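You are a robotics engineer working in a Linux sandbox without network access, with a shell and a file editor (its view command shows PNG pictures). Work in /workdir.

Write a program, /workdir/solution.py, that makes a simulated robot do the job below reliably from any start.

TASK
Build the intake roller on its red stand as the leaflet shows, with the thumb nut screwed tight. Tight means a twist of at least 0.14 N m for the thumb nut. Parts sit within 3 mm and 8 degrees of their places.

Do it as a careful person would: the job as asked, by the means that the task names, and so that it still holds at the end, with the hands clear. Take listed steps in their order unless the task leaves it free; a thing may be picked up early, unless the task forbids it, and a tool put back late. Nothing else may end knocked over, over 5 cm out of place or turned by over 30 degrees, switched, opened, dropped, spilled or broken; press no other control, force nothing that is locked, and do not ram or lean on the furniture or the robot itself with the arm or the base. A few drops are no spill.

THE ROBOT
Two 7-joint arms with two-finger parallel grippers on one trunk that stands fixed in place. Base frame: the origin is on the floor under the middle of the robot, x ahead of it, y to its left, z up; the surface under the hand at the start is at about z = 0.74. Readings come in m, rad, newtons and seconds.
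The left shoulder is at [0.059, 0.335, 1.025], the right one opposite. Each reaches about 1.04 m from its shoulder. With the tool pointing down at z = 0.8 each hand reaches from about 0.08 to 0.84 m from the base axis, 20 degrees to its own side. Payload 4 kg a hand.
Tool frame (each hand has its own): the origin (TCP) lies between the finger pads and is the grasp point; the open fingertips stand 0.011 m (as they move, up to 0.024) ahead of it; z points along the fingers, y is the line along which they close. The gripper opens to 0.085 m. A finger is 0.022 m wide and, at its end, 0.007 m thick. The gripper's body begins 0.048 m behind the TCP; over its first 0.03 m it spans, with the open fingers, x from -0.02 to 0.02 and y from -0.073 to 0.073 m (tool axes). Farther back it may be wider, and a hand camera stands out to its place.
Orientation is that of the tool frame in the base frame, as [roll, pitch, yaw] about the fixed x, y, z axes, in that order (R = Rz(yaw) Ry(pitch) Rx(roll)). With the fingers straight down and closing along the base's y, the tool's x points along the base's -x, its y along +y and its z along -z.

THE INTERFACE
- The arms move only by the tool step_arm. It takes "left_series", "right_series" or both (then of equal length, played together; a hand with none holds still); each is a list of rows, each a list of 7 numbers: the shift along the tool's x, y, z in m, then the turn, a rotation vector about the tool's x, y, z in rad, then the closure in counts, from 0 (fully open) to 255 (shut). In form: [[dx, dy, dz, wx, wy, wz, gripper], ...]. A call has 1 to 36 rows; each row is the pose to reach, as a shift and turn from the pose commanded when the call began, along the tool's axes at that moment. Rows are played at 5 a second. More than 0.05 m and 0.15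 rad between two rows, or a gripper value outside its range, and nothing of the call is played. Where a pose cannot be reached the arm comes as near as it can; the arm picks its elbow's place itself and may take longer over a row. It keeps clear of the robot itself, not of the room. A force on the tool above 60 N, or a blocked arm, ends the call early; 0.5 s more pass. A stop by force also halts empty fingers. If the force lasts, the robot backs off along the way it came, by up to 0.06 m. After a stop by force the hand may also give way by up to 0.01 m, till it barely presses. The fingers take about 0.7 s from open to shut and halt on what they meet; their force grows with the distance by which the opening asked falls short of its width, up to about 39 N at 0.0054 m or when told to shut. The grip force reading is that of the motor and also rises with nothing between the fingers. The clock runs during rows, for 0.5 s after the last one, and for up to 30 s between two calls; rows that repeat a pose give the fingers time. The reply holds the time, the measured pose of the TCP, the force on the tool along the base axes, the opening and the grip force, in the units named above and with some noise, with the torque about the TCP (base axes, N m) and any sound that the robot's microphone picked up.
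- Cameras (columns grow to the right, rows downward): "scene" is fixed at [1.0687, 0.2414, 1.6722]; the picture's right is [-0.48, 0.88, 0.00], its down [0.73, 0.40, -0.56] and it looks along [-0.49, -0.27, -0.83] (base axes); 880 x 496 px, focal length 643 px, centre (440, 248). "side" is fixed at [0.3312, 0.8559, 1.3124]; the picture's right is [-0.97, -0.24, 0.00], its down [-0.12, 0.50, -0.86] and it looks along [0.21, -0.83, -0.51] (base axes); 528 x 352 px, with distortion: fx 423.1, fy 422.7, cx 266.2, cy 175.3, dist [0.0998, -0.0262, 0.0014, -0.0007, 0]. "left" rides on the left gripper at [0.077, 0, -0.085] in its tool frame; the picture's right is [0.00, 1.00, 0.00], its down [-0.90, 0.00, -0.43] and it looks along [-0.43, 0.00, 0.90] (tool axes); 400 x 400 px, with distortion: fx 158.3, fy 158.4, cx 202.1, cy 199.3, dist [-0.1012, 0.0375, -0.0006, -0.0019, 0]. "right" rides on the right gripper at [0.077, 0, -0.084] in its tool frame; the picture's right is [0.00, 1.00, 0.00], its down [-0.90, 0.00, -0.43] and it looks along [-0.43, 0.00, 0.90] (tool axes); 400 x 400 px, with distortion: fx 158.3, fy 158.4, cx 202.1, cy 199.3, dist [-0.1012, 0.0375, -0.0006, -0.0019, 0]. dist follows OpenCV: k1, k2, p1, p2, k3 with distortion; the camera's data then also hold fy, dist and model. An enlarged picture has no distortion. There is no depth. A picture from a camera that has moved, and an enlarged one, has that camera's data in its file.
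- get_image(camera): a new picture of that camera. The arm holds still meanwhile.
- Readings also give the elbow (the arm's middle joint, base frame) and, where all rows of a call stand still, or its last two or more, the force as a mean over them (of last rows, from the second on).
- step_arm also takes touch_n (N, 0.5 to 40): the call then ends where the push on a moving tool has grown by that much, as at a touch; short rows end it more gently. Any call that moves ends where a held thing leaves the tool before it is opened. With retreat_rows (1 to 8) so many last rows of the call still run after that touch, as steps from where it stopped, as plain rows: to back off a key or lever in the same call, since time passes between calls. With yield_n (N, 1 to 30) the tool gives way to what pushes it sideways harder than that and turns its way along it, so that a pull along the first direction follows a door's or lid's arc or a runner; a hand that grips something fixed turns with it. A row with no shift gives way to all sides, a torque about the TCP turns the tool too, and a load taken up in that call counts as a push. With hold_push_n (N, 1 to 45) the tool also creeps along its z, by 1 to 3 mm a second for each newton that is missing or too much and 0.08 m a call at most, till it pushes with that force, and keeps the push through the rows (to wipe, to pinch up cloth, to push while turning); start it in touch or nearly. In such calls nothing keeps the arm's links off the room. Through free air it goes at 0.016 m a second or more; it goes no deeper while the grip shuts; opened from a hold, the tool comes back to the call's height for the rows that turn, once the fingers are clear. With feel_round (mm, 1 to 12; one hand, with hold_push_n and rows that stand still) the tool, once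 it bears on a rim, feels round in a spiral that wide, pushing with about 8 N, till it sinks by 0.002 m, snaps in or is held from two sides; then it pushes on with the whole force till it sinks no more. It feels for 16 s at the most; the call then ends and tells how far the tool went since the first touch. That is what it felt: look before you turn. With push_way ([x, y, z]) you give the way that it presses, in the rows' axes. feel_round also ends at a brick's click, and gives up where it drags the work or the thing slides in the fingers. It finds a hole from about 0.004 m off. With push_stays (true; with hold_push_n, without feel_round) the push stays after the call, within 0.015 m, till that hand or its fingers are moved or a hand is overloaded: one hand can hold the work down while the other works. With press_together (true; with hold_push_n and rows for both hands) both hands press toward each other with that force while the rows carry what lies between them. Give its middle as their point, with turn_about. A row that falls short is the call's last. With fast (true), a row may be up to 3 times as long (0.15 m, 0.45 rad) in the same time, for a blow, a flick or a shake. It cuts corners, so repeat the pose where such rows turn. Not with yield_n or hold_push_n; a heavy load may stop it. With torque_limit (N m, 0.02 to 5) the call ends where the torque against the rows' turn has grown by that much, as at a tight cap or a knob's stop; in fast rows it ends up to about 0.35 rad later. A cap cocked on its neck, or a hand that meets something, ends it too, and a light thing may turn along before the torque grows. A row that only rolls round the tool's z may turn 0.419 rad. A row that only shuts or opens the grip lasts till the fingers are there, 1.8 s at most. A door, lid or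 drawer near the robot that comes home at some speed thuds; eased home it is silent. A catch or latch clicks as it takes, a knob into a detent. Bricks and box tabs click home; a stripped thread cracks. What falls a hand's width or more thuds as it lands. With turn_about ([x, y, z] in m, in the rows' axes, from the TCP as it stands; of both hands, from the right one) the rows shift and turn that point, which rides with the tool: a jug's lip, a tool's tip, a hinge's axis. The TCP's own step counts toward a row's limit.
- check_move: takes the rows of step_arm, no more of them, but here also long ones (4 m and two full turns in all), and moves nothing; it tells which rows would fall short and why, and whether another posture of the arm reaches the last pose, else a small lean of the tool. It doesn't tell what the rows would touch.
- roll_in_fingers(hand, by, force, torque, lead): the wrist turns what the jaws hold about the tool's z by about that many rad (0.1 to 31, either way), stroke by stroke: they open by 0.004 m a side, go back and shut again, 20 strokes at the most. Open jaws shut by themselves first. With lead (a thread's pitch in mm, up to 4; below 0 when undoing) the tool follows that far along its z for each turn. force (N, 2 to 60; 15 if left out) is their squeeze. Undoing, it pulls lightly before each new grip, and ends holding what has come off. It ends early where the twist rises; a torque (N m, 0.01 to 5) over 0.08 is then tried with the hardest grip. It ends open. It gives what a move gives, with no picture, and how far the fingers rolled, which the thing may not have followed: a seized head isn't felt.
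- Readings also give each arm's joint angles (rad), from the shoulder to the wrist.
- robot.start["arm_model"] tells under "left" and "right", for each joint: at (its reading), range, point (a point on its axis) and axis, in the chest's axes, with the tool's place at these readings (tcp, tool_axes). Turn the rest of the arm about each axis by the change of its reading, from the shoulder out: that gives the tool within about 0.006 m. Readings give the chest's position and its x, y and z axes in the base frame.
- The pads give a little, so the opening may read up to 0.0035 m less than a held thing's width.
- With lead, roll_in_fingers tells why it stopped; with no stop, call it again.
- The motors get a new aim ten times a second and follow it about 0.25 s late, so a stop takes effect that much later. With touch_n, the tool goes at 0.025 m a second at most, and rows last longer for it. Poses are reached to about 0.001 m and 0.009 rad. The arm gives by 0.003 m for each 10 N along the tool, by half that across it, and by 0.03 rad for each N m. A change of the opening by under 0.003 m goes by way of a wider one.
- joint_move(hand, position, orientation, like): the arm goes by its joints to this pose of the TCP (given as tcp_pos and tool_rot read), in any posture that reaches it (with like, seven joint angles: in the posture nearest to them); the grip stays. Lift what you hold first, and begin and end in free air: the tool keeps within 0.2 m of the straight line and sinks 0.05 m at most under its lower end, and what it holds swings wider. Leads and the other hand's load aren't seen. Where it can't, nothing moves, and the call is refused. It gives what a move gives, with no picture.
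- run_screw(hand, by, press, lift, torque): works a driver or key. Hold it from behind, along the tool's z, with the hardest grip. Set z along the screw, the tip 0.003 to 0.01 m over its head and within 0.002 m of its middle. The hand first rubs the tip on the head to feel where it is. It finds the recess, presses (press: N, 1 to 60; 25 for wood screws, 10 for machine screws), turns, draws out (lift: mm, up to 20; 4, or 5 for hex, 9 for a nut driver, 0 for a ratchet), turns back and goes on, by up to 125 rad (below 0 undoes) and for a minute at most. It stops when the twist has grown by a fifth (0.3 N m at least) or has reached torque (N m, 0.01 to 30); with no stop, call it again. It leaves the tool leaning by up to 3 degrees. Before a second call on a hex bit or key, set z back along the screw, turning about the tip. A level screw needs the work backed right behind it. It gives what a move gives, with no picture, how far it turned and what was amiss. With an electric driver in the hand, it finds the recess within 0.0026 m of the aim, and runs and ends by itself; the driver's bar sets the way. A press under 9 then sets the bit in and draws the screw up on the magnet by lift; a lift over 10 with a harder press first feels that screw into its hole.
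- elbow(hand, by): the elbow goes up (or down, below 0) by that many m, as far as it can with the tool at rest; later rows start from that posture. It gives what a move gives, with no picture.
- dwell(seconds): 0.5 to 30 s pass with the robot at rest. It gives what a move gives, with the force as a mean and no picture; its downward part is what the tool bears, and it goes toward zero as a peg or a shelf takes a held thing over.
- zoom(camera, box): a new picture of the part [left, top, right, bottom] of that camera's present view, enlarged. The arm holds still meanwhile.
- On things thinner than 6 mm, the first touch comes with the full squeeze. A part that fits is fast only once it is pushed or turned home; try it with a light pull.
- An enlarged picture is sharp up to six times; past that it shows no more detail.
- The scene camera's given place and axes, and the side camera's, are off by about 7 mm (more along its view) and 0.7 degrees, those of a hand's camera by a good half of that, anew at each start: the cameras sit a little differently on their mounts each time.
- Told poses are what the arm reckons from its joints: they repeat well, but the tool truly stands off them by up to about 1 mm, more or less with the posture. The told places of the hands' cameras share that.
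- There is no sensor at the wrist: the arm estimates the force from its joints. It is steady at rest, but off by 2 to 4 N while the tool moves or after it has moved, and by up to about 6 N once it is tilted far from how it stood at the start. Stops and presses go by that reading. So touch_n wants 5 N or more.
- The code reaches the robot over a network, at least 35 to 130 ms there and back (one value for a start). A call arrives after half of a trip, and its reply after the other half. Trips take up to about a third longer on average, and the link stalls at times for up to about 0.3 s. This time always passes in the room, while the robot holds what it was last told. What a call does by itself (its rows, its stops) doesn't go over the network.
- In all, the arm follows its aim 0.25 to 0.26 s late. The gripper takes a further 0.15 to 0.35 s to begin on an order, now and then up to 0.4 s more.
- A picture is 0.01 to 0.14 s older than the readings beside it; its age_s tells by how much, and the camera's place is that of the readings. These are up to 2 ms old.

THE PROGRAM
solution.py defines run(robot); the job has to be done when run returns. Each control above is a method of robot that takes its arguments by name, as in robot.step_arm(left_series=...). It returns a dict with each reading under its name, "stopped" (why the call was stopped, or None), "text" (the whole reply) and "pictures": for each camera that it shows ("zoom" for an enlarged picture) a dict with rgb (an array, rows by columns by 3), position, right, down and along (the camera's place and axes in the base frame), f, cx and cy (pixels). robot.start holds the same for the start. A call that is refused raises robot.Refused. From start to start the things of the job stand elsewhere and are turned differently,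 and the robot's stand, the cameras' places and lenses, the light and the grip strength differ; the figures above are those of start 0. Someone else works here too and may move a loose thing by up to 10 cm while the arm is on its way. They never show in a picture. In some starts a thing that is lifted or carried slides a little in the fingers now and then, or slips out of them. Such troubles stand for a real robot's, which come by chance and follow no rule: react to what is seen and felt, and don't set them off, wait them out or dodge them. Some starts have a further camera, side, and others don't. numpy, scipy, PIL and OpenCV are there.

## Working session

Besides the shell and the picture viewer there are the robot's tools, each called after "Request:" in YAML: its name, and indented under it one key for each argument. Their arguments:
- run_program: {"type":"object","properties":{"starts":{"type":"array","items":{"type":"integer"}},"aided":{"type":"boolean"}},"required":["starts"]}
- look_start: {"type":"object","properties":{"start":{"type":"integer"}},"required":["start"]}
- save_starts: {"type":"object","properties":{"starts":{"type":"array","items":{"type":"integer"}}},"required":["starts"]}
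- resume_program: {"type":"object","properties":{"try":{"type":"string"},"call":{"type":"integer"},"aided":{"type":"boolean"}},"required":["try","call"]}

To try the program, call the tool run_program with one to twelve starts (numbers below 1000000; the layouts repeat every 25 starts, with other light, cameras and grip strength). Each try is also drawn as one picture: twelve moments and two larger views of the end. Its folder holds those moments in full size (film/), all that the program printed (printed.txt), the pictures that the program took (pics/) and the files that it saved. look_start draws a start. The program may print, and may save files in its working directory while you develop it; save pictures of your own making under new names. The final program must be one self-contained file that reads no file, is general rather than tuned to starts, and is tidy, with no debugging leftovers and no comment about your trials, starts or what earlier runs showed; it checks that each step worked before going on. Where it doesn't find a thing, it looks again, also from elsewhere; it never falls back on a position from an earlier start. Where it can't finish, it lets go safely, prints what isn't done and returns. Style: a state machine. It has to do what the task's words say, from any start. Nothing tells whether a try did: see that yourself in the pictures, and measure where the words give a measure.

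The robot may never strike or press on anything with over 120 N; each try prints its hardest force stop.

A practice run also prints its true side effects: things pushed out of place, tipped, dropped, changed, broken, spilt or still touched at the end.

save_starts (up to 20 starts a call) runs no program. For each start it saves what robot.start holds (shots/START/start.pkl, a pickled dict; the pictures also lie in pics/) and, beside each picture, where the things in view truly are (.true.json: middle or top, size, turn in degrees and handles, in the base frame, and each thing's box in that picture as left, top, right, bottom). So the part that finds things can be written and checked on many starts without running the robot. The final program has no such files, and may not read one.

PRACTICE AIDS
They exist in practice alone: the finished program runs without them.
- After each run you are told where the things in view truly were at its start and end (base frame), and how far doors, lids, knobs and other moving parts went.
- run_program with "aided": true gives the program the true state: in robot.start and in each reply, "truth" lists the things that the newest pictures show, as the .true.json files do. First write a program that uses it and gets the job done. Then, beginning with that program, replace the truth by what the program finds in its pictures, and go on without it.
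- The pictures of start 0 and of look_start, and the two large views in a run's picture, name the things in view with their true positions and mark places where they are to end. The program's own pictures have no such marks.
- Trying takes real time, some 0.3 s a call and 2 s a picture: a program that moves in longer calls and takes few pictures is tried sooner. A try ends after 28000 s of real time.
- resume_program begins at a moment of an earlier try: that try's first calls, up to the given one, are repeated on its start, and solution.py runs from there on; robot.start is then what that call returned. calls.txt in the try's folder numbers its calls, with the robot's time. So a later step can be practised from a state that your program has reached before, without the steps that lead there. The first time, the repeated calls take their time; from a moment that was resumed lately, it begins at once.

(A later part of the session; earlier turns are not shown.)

```bash
cd /workdir && ls -la . src dev runs && wc -l src/* && cat src/10_base.py src/20_arm.py
```

```text
.:
total 80
drwxr-xr-x  8 agent agent  4096 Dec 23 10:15 .
drwxr-xr-x 22 root  root   4096 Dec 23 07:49 ..
drwxr-xr-x  2 agent agent  4096 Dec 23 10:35 dev
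drwxr-xr-x  2 agent agent  4096 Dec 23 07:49 pics
drwxr-xr-x 19 agent agent  4096 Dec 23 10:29 runs
drwxr-xr-x 27 agent agent  4096 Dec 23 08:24 shots
-rw-r--r--  1 agent agent 41434 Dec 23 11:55 solution.py
drwxr-xr-x  2 agent agent  4096 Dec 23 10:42 src
drwxr-xr-x  3 agent agent  4096 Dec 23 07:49 start0

dev:
total 3536
drwxr-xr-x 2 agent agent    4096 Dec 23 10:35 .
drwxr-xr-x 8 agent agent    4096 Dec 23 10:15 ..
-rw-r--r-- 1 agent agent     356 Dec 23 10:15 build.py
-rw-r--r-- 1 agent agent    3145 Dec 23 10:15 collect.py
-rw-r--r-- 1 agent agent     168 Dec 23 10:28 dat.py
-rw-r--r-- 1 agent agent    2108 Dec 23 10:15 fake.py
-rw-r--r-- 1 agent agent    1947 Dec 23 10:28 ident.py
-rw-r--r-- 1 agent agent    2491 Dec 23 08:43 kin.py
-rw-r--r-- 1 agent agent    2945 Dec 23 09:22 lib0.py
-rw-r--r-- 1 agent agent 1259010 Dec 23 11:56 m1.png
-rw-r--r-- 1 agent agent 2261744 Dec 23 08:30 m2.png
-rw-r--r-- 1 agent agent     467 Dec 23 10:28 mont.py
-rw-r--r-- 1 agent agent     717 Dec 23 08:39 pics.py
-rw-r--r-- 1 agent agent   41434 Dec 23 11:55 sol.py
-rw-r--r-- 1 agent agent    2486 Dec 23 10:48 vis.py

runs:
total 76
drwxr-xr-x 19 agent agent 4096 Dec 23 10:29 .
drwxr-xr-x  8 agent agent 4096 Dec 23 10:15 ..
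drwxr-xr-x  4 agent agent 4096 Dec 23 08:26 003_start2
drwxr-xr-x  4 agent agent 4096 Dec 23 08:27 004_start2
drwxr-xr-x  4 agent agent 4096 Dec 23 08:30 005_start1
drwxr-xr-x  4 agent agent 4096 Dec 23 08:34 006_start1
drwxr-xr-x  4 agent agent 4096 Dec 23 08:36 007_start1
drwxr-xr-x  4 agent agent 4096 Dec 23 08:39 008_start1
drwxr-xr-x  3 agent agent 4096 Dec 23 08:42 009_start1
drwxr-xr-x  4 agent agent 4096 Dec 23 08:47 010_start1
drwxr-xr-x  4 agent agent 4096 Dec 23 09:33 011_start1
drwxr-xr-x  4 agent agent 4096 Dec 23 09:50 012_start1
drwxr-xr-x  4 agent agent 4096 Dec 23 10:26 013_start12
drwxr-xr-x  4 agent agent 4096 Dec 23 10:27 013_start14
drwxr-xr-x  4 agent agent 4096 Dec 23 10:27 013_start15
drwxr-xr-x  4 agent agent 4096 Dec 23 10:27 013_start16
drwxr-xr-x  4 agent agent 4096 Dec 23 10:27 013_start2
drwxr-xr-x  4 agent agent 4096 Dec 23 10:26 013_start8
drwxr-xr-x  4 agent agent 4096 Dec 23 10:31 014_start2

src:
total 60
drwxr-xr-x 2 agent agent  4096 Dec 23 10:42 .
drwxr-xr-x 8 agent agent  4096 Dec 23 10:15 ..
-rw-r--r-- 1 agent agent  3941 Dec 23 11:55 10_base.py
-rw-r--r-- 1 agent agent 10520 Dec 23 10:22 20_arm.py
-rw-r--r-- 1 agent agent  3836 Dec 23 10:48 30_view.py
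-rw-r--r-- 1 agent agent  6073 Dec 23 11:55 40_figures.py
-rw-r--r-- 1 agent agent  9173 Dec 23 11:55 45_fit.py
-rw-r--r-- 1 agent agent  4399 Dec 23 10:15 50_world.py
-rw-r--r-- 1 agent agent  3494 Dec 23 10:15 60_plan.py
  132 src/10_base.py
  217 src/20_arm.py
   91 src/30_view.py
  121 src/40_figures.py
  191 src/45_fit.py
   95 src/50_world.py
   69 src/60_plan.py
  916 total
"""Builds the intake roller on its stand, in the leaflet's order, and screws the thumb nut tight.

Things are found in the hand cameras by colour and then measured by fitting their edges.
A part is gripped with the hand leaning back, so that the shaft passes the hand and the part
can be guided all the way down to its seat. The job itself is the state machine `Job`.
"""
import itertools
from dataclasses import dataclass

import cv2
import numpy as np
from scipy.ndimage import map_coordinates
from scipy.optimize import least_squares
from scipy.spatial.transform import Rotation

# ---------------------------------------------------------------------------- geometry

X, Y, Z = np.eye(3)
DEG = np.pi / 180
FINGERS_DOWN = np.diag([1.0, -1.0, -1.0])


def turn(vector):
    return Rotation.from_rotvec(vector).as_matrix()


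def turn_of(matrix):
    return Rotation.from_matrix(matrix).as_rotvec()


def unit(vector):
    return vector / np.maximum(np.linalg.norm(vector, axis=-1, keepdims=True), 1e-12)


def pose(place=(0, 0, 0), axes=np.eye(3)):
    result = np.eye(4)
    result[:3, :3], result[:3, 3] = axes, place
    return result


def inverse(frame):
    return pose(-frame[:3, :3].T @ frame[:3, 3], frame[:3, :3].T)


def shifted(frame, by):
    return pose(frame[:3, 3] + by, frame[:3, :3])


def carry(frame, points):
    """Points given in a frame, expressed in that frame's parent."""
    return np.asarray(points) @ frame[:3, :3].T + frame[:3, 3]


def spin(angle):
    return pose(axes=turn(angle * Z))


def axes_along(axis, hint=X):
    """Axes whose z is `axis` and whose x is as near to `hint` as can be."""
    across = np.cross(axis, hint)
    if np.linalg.norm(across) < 0.03:
        across = np.cross(axis, X if abs(axis[0]) < 0.7 else Y)
    across = unit(across)
    return np.column_stack([np.cross(across, axis), across, axis])


def lean_of(frame):
    return np.arccos(np.clip(frame[2, 2], -1, 1))


def apart(a, b):
    """Distance and angle between two poses."""
    return np.linalg.norm(a[:3, 3] - b[:3, 3]), np.linalg.norm(turn_of(a[:3, :3].T @ b[:3, :3]))


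def aim(heading, tilt, roll=0.0):
    """Tool axes: camera side towards `heading`, fingers raised that way by `tilt` from down."""
    return turn(heading * Z) @ turn(roll * X) @ turn(-tilt * Y) @ FINGERS_DOWN


def circle(radius, height, count, start=0.0):
    angle = start + np.linspace(0, 2 * np.pi, count, endpoint=False)
    return np.column_stack([radius * np.cos(angle), radius * np.sin(angle), np.full(count, height)])


# ---------------------------------------------------------------------------- the kit

@dataclass(frozen=True)
class Kind:
    """A part's frame is at its middle, z along its bore, x through a corner of its hexagon."""
    name: str
    radius: float
    height: float
    hexagonal: bool
    reversible: bool = True


SHAFT = Kind("shaft", 0.0074, 0.220, True, False)
BEARING = Kind("ball bearing", 0.0143, 0.009, True)
PULLEY = Kind("toothed pulley", 0.021, 0.018, True)
GREEN = Kind("green wheel", 0.0254, 0.020, True)
ORANGE = Kind("orange wheel", 0.0254, 0.020, True)
SHORT = Kind("short spacer", 0.0103, 0.013, False)
LONG = Kind("long spacer", 0.0103, 0.030, False)
NUT = Kind("thumb nut", 0.0125, 0.020, False, False)
HUB = Kind("stand", 0.01975, 0.0, True, False)
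LEAFLET_ORDER = (SHAFT, BEARING, PULLEY, GREEN, SHORT, ORANGE, LONG, ORANGE, SHORT, GREEN,
                 BEARING, NUT)

FLATS = 0.0127                          # the shaft's width across flats
COLLAR_RADIUS, COLLAR_FOOT, COLLAR_TOP = 0.0125, -0.088, -0.078     # in the shaft's frame
SHOULDER, STUD_TIP = 0.096, 0.110
STAND_RADIUS = 0.060
BOARD_BELOW_HUB, TABLE_BELOW_HUB = 0.030, 0.039
TABLE_GUESS = 0.74


@dataclass(eq=False)
class Thing:
    kind: Kind
    pose: np.ndarray
    measured: bool = False

    @property
    def place(self):
        return self.pose[:3, 3]


class Trouble(Exception):
    """A step did not work out."""


# ---------------------------------------------------------------------------- arms

OPEN_WIDTH, WIDTH_PER_COUNT = 0.0852, 0.000334
PAD_HALF, PAD_LENGTH = 0.011, 0.0375
ROW_SHIFT, ROW_TURN, ROWS_PER_CALL = 0.04, 0.13, 36
EASY_POSTURE = np.array([0, 0, -0.9, 0, 0, 0, 0])       # the arm keeps its elbow up and out
POSTURE_PULL = np.array([0, 0, 0.3, 0, 0.02, 0, 0])


def fingertip(width):
    """How far the fingertips stand ahead of the TCP at an opening."""
    return np.sqrt(0.05715 ** 2 - (width / 2 - 0.0052) ** 2) - 0.0324


def hand_shape(width):
    """Balls (x, y, z, radius) in the tool frame that cover the hand and wrist."""
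    tip, gap = fingertip(width), width / 2
    balls = [(x, gap + y, tip - back, 0.0) for x in (-PAD_HALF, 0, PAD_HALF)
             for y, back in ((0, 0), (0.007, 0), (0.013, 0.006), (0, 0.01), (0.013, 0.017),
                             (0, 0.02), (0.013, 0.028), (0, 0.03))]
    knuckle, heel = (gap + 0.005, tip - 0.042), (gap + 0.024, tip - 0.048)
    crank = (0.054 + 0.11 * width, -0.064 - 0.26 * width)
    for a, b, x in ((knuckle, (0.013, -0.077), 0.013), (heel, crank, 0.008)):
        balls += [(side * x, y, z, 0.007) for side in (-1, 1) for y, z in np.linspace(a, b, 5)]
    balls += [(0, 0.02, -0.085, 0.021), (-0.042, 0.014, -0.09, 0.014), (-0.042, 0.014, -0.11, 0.014),
              (0.068, 0.028, -0.153, 0.022)]
    balls += [(x, -y, z, radius) for x, y, z, radius in balls]
    balls += [(0, 0, -0.068, 0.021), (0, 0, -0.125, 0.041), (0.082, 0, -0.098, 0.02),
              (0.055, 0, -0.113, 0.009), (0.068, 0, -0.153, 0.022)]
    balls += [(0, 0, z, 0.049) for z in np.linspace(-0.16, -0.31, 6)]
    return np.array(balls)


def part_shape(kind, hold):
    """Balls in the tool frame that cover a part held at `hold`."""
    if kind is SHAFT:
        heights = np.linspace(-0.104, 0.104, 22)
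        radii = np.where(abs(heights - (COLLAR_FOOT + COLLAR_TOP) / 2) < 0.006, 0.013, 0.0075)
        return np.column_stack([carry(hold, heights[:, None] * Z), radii])
    rims = np.vstack([circle(kind.radius, end * kind.height / 2, 12) for end in (-1, 1)])
    return np.column_stack([carry(hold, rims), np.zeros(len(rims))])


class Linkage:
    """One arm's kinematics, for many postures at a time."""

    def __init__(self, model, chest):
        self.zero, self.limits = np.array(model["at"]), np.array(model["range"])
        self.points, self.axes = carry(chest, model["point"]), unit(model["axis"] @ chest[:3, :3].T)
        self.tool = chest @ pose(model["tcp"], np.array(model["tool_axes"]).T)

    def forward(self, joints):
        axes, place = np.tile(np.eye(3), (len(joints), 1, 1)), np.zeros((len(joints), 3))
        points, hinges = [], []
        for point, axis, angle in zip(self.points, self.axes, (joints - self.zero).T):
            points.append(axes @ point + place)
            hinges.append(axes @ axis)
            axes = axes @ turn(angle[:, None] * axis)
            place = points[-1] - axes @ point
        return (axes @ self.tool[:3, 3] + place, axes @ self.tool[:3, :3],
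                np.stack(points, 1), np.stack(hinges, 1))

    def follow(self, joints, paths):
        """Tracks paths (path, step, 4, 4) from a posture. Returns the last postures, each path's
        least distance from a joint's end (below 0: out of reach) and the joints' places."""
        joints = np.tile(joints, (len(paths), 1))
        slack, places = np.full(len(paths), np.inf), []
        for goal in np.swapaxes(paths, 0, 1):
            for round_ in range(10):
                place, axes, points, hinges = self.forward(joints)
                error = np.hstack([goal[:, :3, 3] - place,
                                   0.3 * turn_of(goal[:, :3, :3] @ np.swapaxes(axes, 1, 2))])
                missed = np.linalg.norm(error, axis=1) > 0.0007
                if not (missed & (slack >= 0)).any():
                    break
                rates = np.concatenate([np.cross(hinges, place[:, None] - points), 0.3 * hinges], 2)
                gram = np.swapaxes(rates, 1, 2) @ rates + 1e-4 * np.eye(6)
                drift = (round_ < 2) * POSTURE_PULL * (EASY_POSTURE - joints)
                error -= (drift[:, None] @ rates)[:, 0]
                step = drift + (rates @ np.linalg.solve(gram, error[..., None]))[..., 0]
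                step /= np.maximum(1, abs(step).max(1, keepdims=True) / 0.3)
                joints = np.clip(joints + step, *self.limits.T)
            room = np.minimum(joints - self.limits[:, 0], self.limits[:, 1] - joints).min(1)
            slack = np.minimum(slack, np.where(missed, -1, room))
            places.append(points)
        return joints, slack, np.stack(places, 1)


class Link:
    """The robot and its newest readings."""

    def __init__(self, robot):
        self.robot, self.readings = robot, dict(robot.start)

    def call(self, control, **arguments):
        try:
            reply = getattr(self.robot, control)(**arguments)
        except self.robot.Refused as refusal:
            raise Trouble(f"{control} was refused: {refusal}") from None
        self.readings.update(reply)
        return reply


class Arm:
    def __init__(self, link, side):
        self.link, self.side, self.sign = link, side, 1 if side == "left" else -1
        start = link.readings
        chest = pose(start["chest position"], np.array(start["chest axes"]).T)
        self.linkage = Linkage(start["arm_model"][side], chest)
        self.goal, self.closure = self.pose, 0
        self.lens = start["pictures"][side]
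        self.mount = inverse(self.pose) @ camera_pose(self.lens)
        self.mount_error = np.eye(4)
        self.home = pose((0.47, 0.42 * self.sign, 1.02), aim(0, 25 * DEG))
        self.home_joints = self.linkage.follow(self.joints, self.line(self.goal, self.home)[None])[0][0]

    def read(self, name):
        return self.link.readings[f"{self.side}_{name}"]

    @property
    def pose(self):
        return pose(self.read("tcp_pos"), Rotation.from_euler("xyz", self.read("tool_rot")).as_matrix())

    @property
    def joints(self):
        return np.array(self.read("joint angles"))

    @property
    def width(self):
        return self.read("width")

    @property
    def camera(self):
        """The camera's pose in the tool frame."""
        return self.mount @ self.mount_error

    def angles(self, frame):
        """Heading, roll and tilt of a tool pose; the heading within the wrist's range."""
        heading, roll, tilt = Rotation.from_matrix(frame[:3, :3] @ FINGERS_DOWN).as_euler("ZXY")
        middle = -35 * DEG * self.sign
        return np.array([(heading - middle + np.pi) % (2 * np.pi) - np.pi + middle, roll, tilt])

    def line(self, a, b, count=None, shift=ROW_SHIFT):
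        """Poses on the straight way from a to b, without a."""
        first, last = self.angles(a), self.angles(b)
        if count is None:
            swing = np.hypot(abs(last - first)[[0, 2]].sum() * abs(np.sin([first[1], last[1]])).max() ** 0.5,
                             np.linalg.norm(last - first))
            count = int(max(np.linalg.norm(b[:3, 3] - a[:3, 3]) / shift, swing / ROW_TURN)) + 1
        path = np.tile(np.eye(4), (count, 1, 1))
        path[:, :3, 3] = np.linspace(a[:3, 3], b[:3, 3], count + 1)[1:]
        angles = np.linspace(first, last, count + 1)[1:]
        path[:, :3, :3] = Rotation.from_euler("ZXY", angles).as_matrix() @ FINGERS_DOWN
        return path

    def set_opening(self, width):
        self.closure = int(np.clip(round((OPEN_WIDTH - width) / WIDTH_PER_COUNT), 0, 255))

    def rows(self, path):
        steps = inverse(self.goal) @ path
        return [[*map(float, step[:3, 3]), *map(float, turn_of(step[:3, :3])), self.closure]
                for step in steps]

    def settle(self, target, reply):
        """Keeps track of the commanded pose after a call; tells whether the call ran through."""
        if f"{self.side} hand out of reach" in reply["text"]:
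            self.goal = self.pose
            return False
        if reply["stopped"]:
            way = unit(target[:3, 3] - self.goal[:3, 3])
            target = shifted(self.goal, way * (way @ (self.pose - self.goal)[:3, 3]))
        distance, angle = apart(target, self.pose)
        self.goal = target if distance < 0.006 and angle < 0.025 else self.pose
        return not reply["stopped"]

    def play(self, path, **guards):
        """Plays poses as rows; tells whether all of them were reached."""
        return play({self: path}, **guards)

    def slide(self, target, shift=ROW_SHIFT, **guards):
        return self.play(self.line(self.goal, target, shift=shift), **guards)

    def grip(self, width):
        self.set_opening(width)
        self.play(self.goal[None])

    def look(self, point, half_size):
        """An enlarged picture of what lies within `half_size` of a point."""
        x, y, depth = carry(inverse(self.pose @ self.camera), point)
        corners = (np.array([x, y]) + half_size * np.array([[-1, 0], [1, 0], [0, -1], [0, 1]])) / depth
        k1, k2 = self.lens.get("dist", (0, 0))[:2]
        square = (corners ** 2).sum(1, keepdims=True)
        pixels = corners * (1 + k1 * square + k2 * square ** 2) * self.lens["f"]
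        pixels += self.lens["cx"], self.lens["cy"]
        size = np.array(self.lens["rgb"].shape[1::-1])
        half = min(np.ptp(pixels, axis=0).max(), size.min()) / 2
        middle = np.clip(pixels.mean(0), half, size - half)
        box = [int(round(edge)) for edge in (*(middle - half), *(middle + half))]
        return View(self.link.call("zoom", camera=self.side, box=box)["pictures"]["zoom"], self)


def play(paths, **guards):
    """Plays one path for each arm, all at the same time; tells whether they ran through."""
    link, length, first = next(iter(paths)).link, max(map(len, paths.values())), 0
    while first < length:
        steps = np.arange(first, min(first + ROWS_PER_CALL, length))
        pieces = {arm: path[np.minimum(steps, len(path) - 1)] for arm, path in paths.items()}
        swing = np.max([[apart(arm.goal, step)[1] for step in piece] for arm, piece in pieces.items()], 0)
        count = int(np.argmax(swing > 2.8)) if (swing > 2.8).any() else len(steps)
        series = {f"{arm.side}_series": arm.rows(piece[:count]) for arm, piece in pieces.items()}
        reply = link.call("step_arm", **series, **guards)
        if not all([arm.settle(piece[count - 1], reply) for arm, piece in pieces.items()]):
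            return False
        first += count
    return True
```

```bash
cd /workdir && cat src/30_view.py src/40_figures.py src/45_fit.py
```

```text
# ---------------------------------------------------------------------------- pictures

TINTS = {"red": (1.0, 0.04), "green": (-0.84, -0.55), "orange": (0.65, -0.75), "yellow": (0.15, -1.09),
         "blue": (-0.45, 0.68), "maroon": (0.45, -0.02)}       # log(R/G), log(B/G) against grey


def chroma(rgb):
    return np.log(rgb[..., ::2] + 8.0) - np.log(rgb[..., 1:2] + 8.0)


def grey_of(rgb):
    """A camera's colour cast, from a wide picture of the grey table."""
    tints = chroma(rgb[rgb.min(-1) > 60])
    grey = np.median(tints, 0)
    for radius in (0.2, 0.1, 0.05):
        near = np.linalg.norm(tints - grey, axis=1)
        grey = np.median(tints[near <= max(radius, near.min())], 0)
    return grey


def ramp(values, low, high):
    return np.clip((values - low) / (high - low), 0, 1)


def camera_pose(picture):
    axes = np.column_stack([picture["right"], picture["down"], picture["along"]])
    return pose(picture["position"], Rotation.from_matrix(axes).as_matrix())


def sample(image, pixels):
    pixels = np.asarray(pixels, np.float32)
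    values = cv2.remap(image, pixels.reshape(-1, 1, 2), None, cv2.INTER_LINEAR,
                       borderMode=cv2.BORDER_REPLICATE)
    return values.reshape(*pixels.shape[:-1], *image.shape[2:])


class View:
    """An enlarged picture from a hand's camera."""

    def __init__(self, picture, arm, subject):
        self.arm, self.tool, self.subject, self.maps = arm, arm.pose, subject, {}
        self.focal, self.centre = picture["f"], np.array([picture["cx"], picture["cy"]]) - 0.5
        self.rgb = cv2.GaussianBlur(picture["rgb"].astype(np.float32), (0, 0), 0.8)
        self.tone = np.sqrt(self.rgb + 4) / 8
        self.size = np.array(self.rgb.shape[1::-1])

    @property
    def pose(self):
        return self.tool @ self.arm.camera

    @property
    def eye(self):
        return self.pose[:3, 3]

    def likeness(self, colour):
        """From 0 to 1, for each pixel: how much it looks like a colour."""
        if colour not in self.maps:
            tints = chroma(self.rgb) - self.arm.grey
            depth = np.linalg.norm(tints, axis=-1)
            if colour in TINTS:
                share = tints @ TINTS[colour] / np.linalg.norm(TINTS[colour])
                like = (ramp(share / np.linalg.norm(TINTS[colour]), 0.45, 0.65)
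                        * ramp(share / (depth + 1e-6), np.cos(20 * DEG), np.cos(13 * DEG)))
            else:
                small = cv2.resize(self.rgb.mean(-1), None, fx=0.25, fy=0.25, interpolation=cv2.INTER_AREA)
                window = int(np.clip(0.009 * self.scale(self.subject), 2, 49)) * 2 + 1
                around = cv2.resize(cv2.medianBlur(small.astype(np.uint8), window), tuple(self.size))
                lighter = np.log(self.rgb.mean(-1) + 8) - np.log(around + 8.0)
                like = ramp(lighter, 0.03, 0.15) if colour == "white" else ramp(-lighter, 0.3, 0.5)
                like = like * ramp(depth, 0.22, 0.12)
            self.maps[colour] = like.astype(np.float32)
        return self.maps[colour]

    def project(self, points):
        local = carry(inverse(self.pose), points)
        return self.centre + self.focal * local[..., :2] / np.maximum(local[..., 2:], 1e-3)

    def shows(self, pixels, border=2):
        return ((pixels > border) & (pixels < self.size - 1 - border)).all(-1)

    def scale(self, point):
        """Pixels per metre at a point."""
        return self.focal / carry(inverse(self.pose), point)[..., 2]

    def on_level(self, pixels, height):
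        """Where the rays through pixels meet a level plane."""
        flat = (np.asarray(pixels) - self.centre) / self.focal
        rays = np.concatenate([flat, np.ones_like(flat[..., :1])], -1) @ self.pose[:3, :3].T
        return self.eye + rays * (height - self.eye[2]) / np.minimum(rays[..., 2:], -1e-3)


# ---------------------------------------------------------------------------- how things look

def ring(radius, height):
    """Edge samples are rows of (point, direction)."""
    points = circle(radius, height, int(np.clip(radius / 0.0003, 16, 60)))
    return np.hstack([points, unit(np.cross(Z, points))])


def stroke(a, b, spacing=0.002):
    count = max(1, round(np.linalg.norm(b - a) / spacing))
    points = a + (np.arange(count)[:, None] + 0.5) / count * (b - a)
    return np.hstack([points, np.tile(unit(b - a), (count, 1))])


def polygon(corners, spacing=0.002):
    return np.vstack([stroke(a, b, spacing) for a, b in zip(corners, np.roll(corners, -1, 0))])


def repeated(edges, count):
    return np.vstack([(edges.reshape(-1, 3) @ turn(angle * Z)).reshape(-1, 6)
                      for angle in np.arange(count) * 2 * np.pi / count])


def on_both_ends(edges):
    return np.vstack([edges, edges * [1, 1, -1, 1, 1, -1]])


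@dataclass
class Figure:
    tubes: list             # (inner radius, outer radius, low, high): what is solid
    round_edges: np.ndarray
    spun_edges: np.ndarray  # those that move when the thing turns about its axis
    period: float
    colour: str
    painted: np.ndarray     # points that have this colour

    @property
    def grain(self):
        """The size of the detail that a search goes by."""
        return np.clip(self.tubes[0][1] / 32, 0.0004, 0.0008) if self.tubes[0][0] else 0.0008

    def sees(self, points, eye):
        """Which points are not hidden by the thing itself from an eye in its own frame."""
        way, seen = eye - points, np.ones(len(points), bool)
        rise = np.where(abs(way[:, 2]) < 1e-9, 1e-9, way[:, 2])
        nearest = -(points * way)[:, :2].sum(1) / np.maximum((way[:, :2] ** 2).sum(1), 1e-12)
        for inner, outer, low, high in self.tubes:
            ends = np.clip((np.array([[low + SKIN], [high - SKIN]]) - points[:, 2]) / rise, 0, 1)
            first, last = np.sort(ends, 0)
            off_axis = [np.linalg.norm((points + share[:, None] * way)[:, :2], axis=1)
                        for share in (np.clip(nearest, first, last), first, last)]
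            seen &= (first == last) | (off_axis[0] > outer - SKIN) | (np.maximum(*off_axis[1:]) < inner + SKIN)
        return seen

    def edges(self, eye, spun=True):
        pieces = [self.round_edges, self.spun_edges if spun else self.spun_edges[:0]]
        distance, bearing = np.hypot(*eye[:2]), np.arctan2(eye[1], eye[0])
        for _, outer, low, high in self.tubes:
            if distance > 2 * outer and (outer != FLATS / 2 or not spun):
                for side in (-1, 1):
                    foot = circle(outer, 0, 1, bearing + side * np.arccos(outer / distance))[0]
                    pieces.append(stroke(foot + (low + 0.001) * Z, foot + (high - 0.001) * Z,
                                         max(0.002, (high - low) / 30)))
        edges = np.vstack(pieces)
        return edges[self.sees(edges[:, :3], eye)]


def disc_figure(kind, colour, painted, rings, bevel, pattern=()):
    end = kind.height / 2
    rims = [ring(kind.radius, end - bevel), *(ring(radius, end - sunk) for radius, sunk in rings)]
    spun = [polygon(circle(BORE, end, 6)) if kind.hexagonal else np.zeros((0, 6)), *pattern]
    return Figure([(BORE, kind.radius, bevel - end, end - bevel)], on_both_ends(np.vstack(rims)),
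                  on_both_ends(np.vstack(spun)), 60 * DEG, colour,
                  np.vstack([circle(painted, -end, 24), circle(painted, end, 24),
                             circle(kind.radius, 0, 0 if kind in (BEARING, PULLEY) else 48)]))


def wheel_figure(kind, colour):
    window = [(-2.8, 12.1), (2.8, 12.1), (7.6, 19.2), (2.7, 20.7), (-2.7, 20.7), (-7.6, 19.2)]
    window = polygon(np.array([(x, y, 10) for x, y in window]) / 1000, 0.004)
    return disc_figure(kind, colour, 0.0235, [(0.0103, 0)], 0.0008, [repeated(window, 6)])


def nut_figure():
    lobe = [circle(radius, 0, 1, angle * DEG)[0]
            for angle, radius in ((-15, 0.0113), (-4, 0.0129), (4, 0.0129), (15, 0.0113))]
    outline = repeated(np.vstack([stroke(a, b) for a, b in zip(lobe, lobe[1:])]), 12)
    return Figure([(0.0032, 0.0118, -0.004, 0.01), (0.0032, 0.0075, -0.01, -0.004)],
                  np.vstack([ring(0.0032, 0.01), ring(0.0032, -0.01), ring(0.0075, -0.0095)]),
                  np.vstack([outline + [0, 0, height, 0, 0, 0] for height in (-0.004, 0.01)]), 30 * DEG, "yellow",
                  np.vstack([circle(0.008, 0.01, 24), circle(0.012, 0.003, 24), circle(0.01, -0.004, 24)]))


def shaft_figure():
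    corner, tip = circle(FLATS / 3 ** 0.5, 0, 1)[0], 0.0052
    ribs = repeated(stroke(corner - 0.105 * Z, corner + 0.091 * Z, 0.008), 6)
    ends = [polygon(circle(radius, height, 6)) for radius, height in
            ((corner[0], -0.1055), (tip, -0.11), (corner[0], 0.0915), (tip, SHOULDER))]
    return Figure([(0, FLATS / 2, -0.1055, 0.0915), (0, COLLAR_RADIUS, COLLAR_FOOT, COLLAR_TOP),
                   (0, 0.003, SHOULDER, STUD_TIP), (0, 0.0045, -0.11, SHOULDER)],
                  np.vstack([ring(COLLAR_RADIUS, COLLAR_FOOT + 0.0005), ring(COLLAR_RADIUS, COLLAR_TOP - 0.0005),
                             ring(0.003, STUD_TIP - 0.001)]),
                  np.vstack([ribs, *ends]), 60 * DEG, "black",
                  np.vstack([circle(COLLAR_RADIUS, (COLLAR_FOOT + COLLAR_TOP) / 2, 24), circle(0.01, COLLAR_TOP, 24)]))


SKIN, BORE = 0.0001, 0.00745
FIGURES = {
    SHAFT: shaft_figure(),
    BEARING: disc_figure(BEARING, "red", 0.0105, [(0.00935, 0), (0.0123, 0)], 0.0007),
    PULLEY: disc_figure(PULLEY, "blue", 0.015, [], 0.0002),
    GREEN: wheel_figure(GREEN, "green"),
    ORANGE: wheel_figure(ORANGE, "orange"),
    SHORT: disc_figure(SHORT, "white", 0.009, [(0.00755, 0.0006)], 0.0005),
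    LONG: disc_figure(LONG, "black", 0.009, [(0.00755, 0.0006)], 0.0005),
    NUT: nut_figure(),
    HUB: Figure([(BORE, HUB.radius, -0.011, 0)], ring(HUB.radius, 0), polygon(circle(BORE, 0, 6, 30 * DEG)),
                60 * DEG, "maroon", circle(0.026, -0.011, 24)),
}


# ---------------------------------------------------------------------------- fitting edges

EDGE_CONTRAST = 0.025       # the step in tone, per pixel, that counts as half an edge


def projected_edges(view, figure, frame, spun=True):
    """A figure's visible edge samples: their points, pixels and unit normals in the picture."""
    edges = figure.edges(carry(inverse(frame), view.eye), spun)
    pixels, ahead = view.project(carry(frame, [edges[:, :3], edges[:, :3] + 1e-4 * edges[:, 3:]]))
    way = (ahead - pixels) / (1e-4 * view.scale(frame[:3, 3]))
    keep = (np.linalg.norm(way, axis=1) > 0.2) & view.shows(pixels)
    return edges[keep, :3], pixels[keep], unit(way[keep, ::-1] * [1, -1])


def edge_strength(view, pixels, normals, offsets):
    """From 0 to 1: how much of an edge, running the right way, lies at offsets along the normals."""
    line = pixels[:, None] + offsets[:, None] * normals[:, None]
    steps = [np.linalg.norm(sample(view.tone, line + way[:, None]) - sample(view.tone, line - way[:, None]), axis=-1) / 2
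             for way in (normals, normals[:, ::-1] * [1, -1])]
    return np.maximum(steps[0] - 0.8 * steps[1], 0)


class Match:
    """Pairs a figure's edge samples with the edges found near them in a view."""

    def __init__(self, view, figure, frame, reach, spun=True):
        self.view = view
        self.points, pixels, self.normals = projected_edges(view, figure, frame, spun)
        self.reach = max(reach * view.scale(frame[:3, 3]), 1.5)
        offsets = np.linspace(-1.5, 1.5, 31) * self.reach
        strength = edge_strength(view, pixels, self.normals, offsets) if len(pixels) else np.zeros((0, 31))
        peaks = (strength > np.roll(strength, 1, 1)) & (strength >= np.roll(strength, -1, 1))
        peaks[:, [0, -1]] = False
        quality = peaks * strength / (strength + EDGE_CONTRAST) * np.exp(-0.5 * (offsets / self.reach) ** 2)
        best = quality.argmax(1)
        self.quality = quality.max(1)
        self.found = pixels + offsets[best, None] * self.normals

    def misfit(self, frame):
        gaps = ((self.view.project(carry(frame, self.points)) - self.found) * self.normals).sum(1)
        return self.quality * gaps / np.sqrt(np.hypot(1, 2 * gaps / self.reach))


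def nudged(frame, change):
    """A pose shifted and turned about its own origin, along the base's axes."""
    return pose(frame[:3, 3] + change[:3], turn(change[3:]) @ frame[:3, :3])


def refine(view, figure, frame, prior, reaches, spun=True):
    """The pose that best fits the edges in a view; `prior` gives further misfits of a pose."""
    for reach in reaches:
        match = Match(view, figure, frame, reach, spun)

        def misfit(change):
            moved = nudged(frame, change)
            return np.concatenate([match.misfit(moved), prior(moved), 3 * change])

        frame = nudged(frame, least_squares(misfit, np.zeros(6), x_scale=1e-3, method="lm", max_nfev=20).x)
    return frame


def agreement(view, figure, frame):
    """From 0 to 1: how well the view bears out the edges of a figure at a pose."""
    quality = Match(view, figure, frame, 0.0004).quality
    return quality.sum() / max(len(quality), 20)


def painted_pixels(view, figure, frame):
    points = figure.painted[figure.sees(figure.painted, carry(inverse(frame), view.eye))]
    pixels = view.project(carry(frame, points))
    return pixels[view.shows(pixels)]


def colouring(view, figure, frame):
    """From 0 to 1: how well the view bears out the colour of a figure at a pose."""
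    pixels = painted_pixels(view, figure, frame)
    return sample(view.likeness(figure.colour), pixels).mean() if len(pixels) else 0.0


def best_spin(view, figure, frame):
    spins = [frame @ spin(angle) for angle in np.arange(-0.5, 0.5, 1 / 15) * figure.period]
    return max(spins, key=lambda turned: agreement(view, figure, turned))


def search(view, figure, guesses, reach, spun):
    """Slides each guessed pose across the view by up to `reach`; gives the poses, best first."""
    scale = view.scale(guesses[0][:3, 3])
    shrink = max(1.0, figure.grain * scale)
    span = int(reach * scale / shrink) + 1

    def shrunk(image):
        return cv2.resize(image, None, fx=1 / shrink, fy=1 / shrink, interpolation=cv2.INTER_AREA)

    gradient = np.stack([cv2.Sobel(shrunk(view.tone), -1, *order) / 8 for order in ((1, 0), (0, 1))], -1)
    steps = np.array([np.linalg.norm(gradient @ way[:2], axis=-1) for way in circle(1, 0, 16)[:8]])
    steps = np.maximum(steps - 0.8 * np.roll(steps, 4, 0), 0)
    maps = [*(steps / (steps + 2 * EDGE_CONTRAST)), shrunk(view.likeness(figure.colour))]
    maps = [np.pad(cv2.GaussianBlur(layer.astype(np.float32), (0, 0), 0.7), span + 1) for layer in maps]

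    def mean_of(pixels, layers):
        total = np.zeros((2 * span + 1, 2 * span + 1), np.float32)
        for (column, row), layer in zip(((pixels + 0.5) / shrink + 1).astype(int), layers):
            total += maps[layer][row:row + 2 * span + 1, column:column + 2 * span + 1]
        return total / max(len(pixels), 12)

    results = []
    for guess in guesses:
        _, pixels, normals = projected_edges(view, figure, guess, spun)
        ways = np.round(np.arctan2(normals[:, 1], normals[:, 0]) * 8 / np.pi).astype(int) % 8
        total = mean_of(pixels, ways) + 0.3 * mean_of(painted_pixels(view, figure, guess), itertools.repeat(8))
        row, column = np.unravel_index(total.argmax(), total.shape)
        middle = view.project(guess[:3, 3]) + shrink * (np.array([column, row]) - span)
        results.append((total.max(), pose(view.on_level(middle, guess[2, 3]), guess[:3, :3])))
    return [frame for _, frame in sorted(results, key=lambda result: -result[0])]


@dataclass
class Fit:
    pose: np.ndarray
    edges: float
    colour: float

    @property
    def score(self):
        return self.edges + 0.2 * self.colour


def locate(view, kind, guesses, reach, prior=lambda frame: []):
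    """The best fit of a kind of thing within `reach` of the guessed poses."""
    figure, spun, fits = FIGURES[kind], kind in (SHAFT, NUT), []
    for _ in range(2):
        for frame in search(view, figure, guesses, reach, spun)[:4]:
            frame = refine(view, figure, frame, prior, (2 * figure.grain, figure.grain, figure.grain), spun)
            if len(figure.spun_edges):
                frame = best_spin(view, figure, frame)
            frame = refine(view, figure, frame, prior, (figure.grain, 0.0004, 0.0004))
            fits.append(Fit(frame, agreement(view, figure, frame), colouring(view, figure, frame)))
        best = max(fits, key=lambda fit: fit.score)
        swing, reach = 0.002 / max(kind.radius, kind.height / 2), 0.003
        guesses = [nudged(best.pose, np.r_[0, 0, rise, best.pose[:3, :3] @ way]) for rise in (-0.003, 0, 0.003)
                   for way in (np.zeros(3), *circle(swing / 2, 0, 6), *circle(swing, 0, 6, 30 * DEG))]
    return best


def upright(frame):
    return 300 * frame[:2, 2]


def sight_hub(view, guess):
    """The hub's pose as one view has it, or None."""
    guesses = [shifted(guess, rise * Z) for rise in np.arange(-4, 5) * 0.0035]
    fit = locate(view, HUB, guesses, 0.025, upright)
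    sixths = round(turn_of(fit.pose[:3, :3])[2] / (60 * DEG))
    return fit.pose @ spin(-sixths * 60 * DEG) if fit.edges > 0.62 and fit.colour > 0.3 else None


def calibrate(sightings, hub):
    """Sets each camera's mount error so that all (view, hub pose) sightings agree; gives the hub."""
    arms = list({view.arm: None for view, _ in sightings})
    in_camera = [inverse(view.pose) @ seen for view, seen in sightings]

    def placed(change):
        return nudged(hub, np.r_[change[:3], 0, 0, change[3]])

    def misfit(change):
        errors = change[4:].reshape(-1, 6)
        for arm, error in zip(arms, errors):
            arm.mount_error = nudged(np.eye(4), error)
        gaps = [inverse(placed(change)) @ view.pose @ seen for (view, _), seen in zip(sightings, in_camera)]
        return np.concatenate([*(np.r_[gap[:3, 3] / 0.0003, gap[1, 0] / 0.004] for gap in gaps),
                               (errors / np.repeat([0.003, 0.005], 3)).ravel(),
                               [(placed(change)[2, 3] - TABLE_BELOW_HUB - TABLE_GUESS) / 0.0005]])

    change = least_squares(misfit, np.zeros(4 + 6 * len(arms)), x_scale=1e-3, loss="soft_l1").x
    misfit(change)
    return placed(change)


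def resting_poses(kind, place, levels):
    """The ways in which a part may lie at a place."""
    leans = [(0, 1), (14, 6), (26, 10), (38, 12), (90, 18)] + [(90, -18), (180, 1)] * (not kind.reversible)
    poses = []
    for (lean, count), level in itertools.product(leans, levels):
        height = kind.radius * np.sin(lean * DEG) + kind.height / 2 * abs(np.cos(lean * DEG))
        for bearing in np.arange(abs(count)) * (np.pi if lean == 90 else 2 * np.pi) / abs(count) + np.pi * (count < 0):
            for twist in (0, 10, 20) if kind is NUT and lean != 90 else (0,):
                axes = turn(bearing * Z) @ turn(lean * DEG * Y) @ turn((twist * DEG - bearing * (lean != 90)) * Z)
                poses.append(pose((*place[:2], level + height), axes))
    return poses
```

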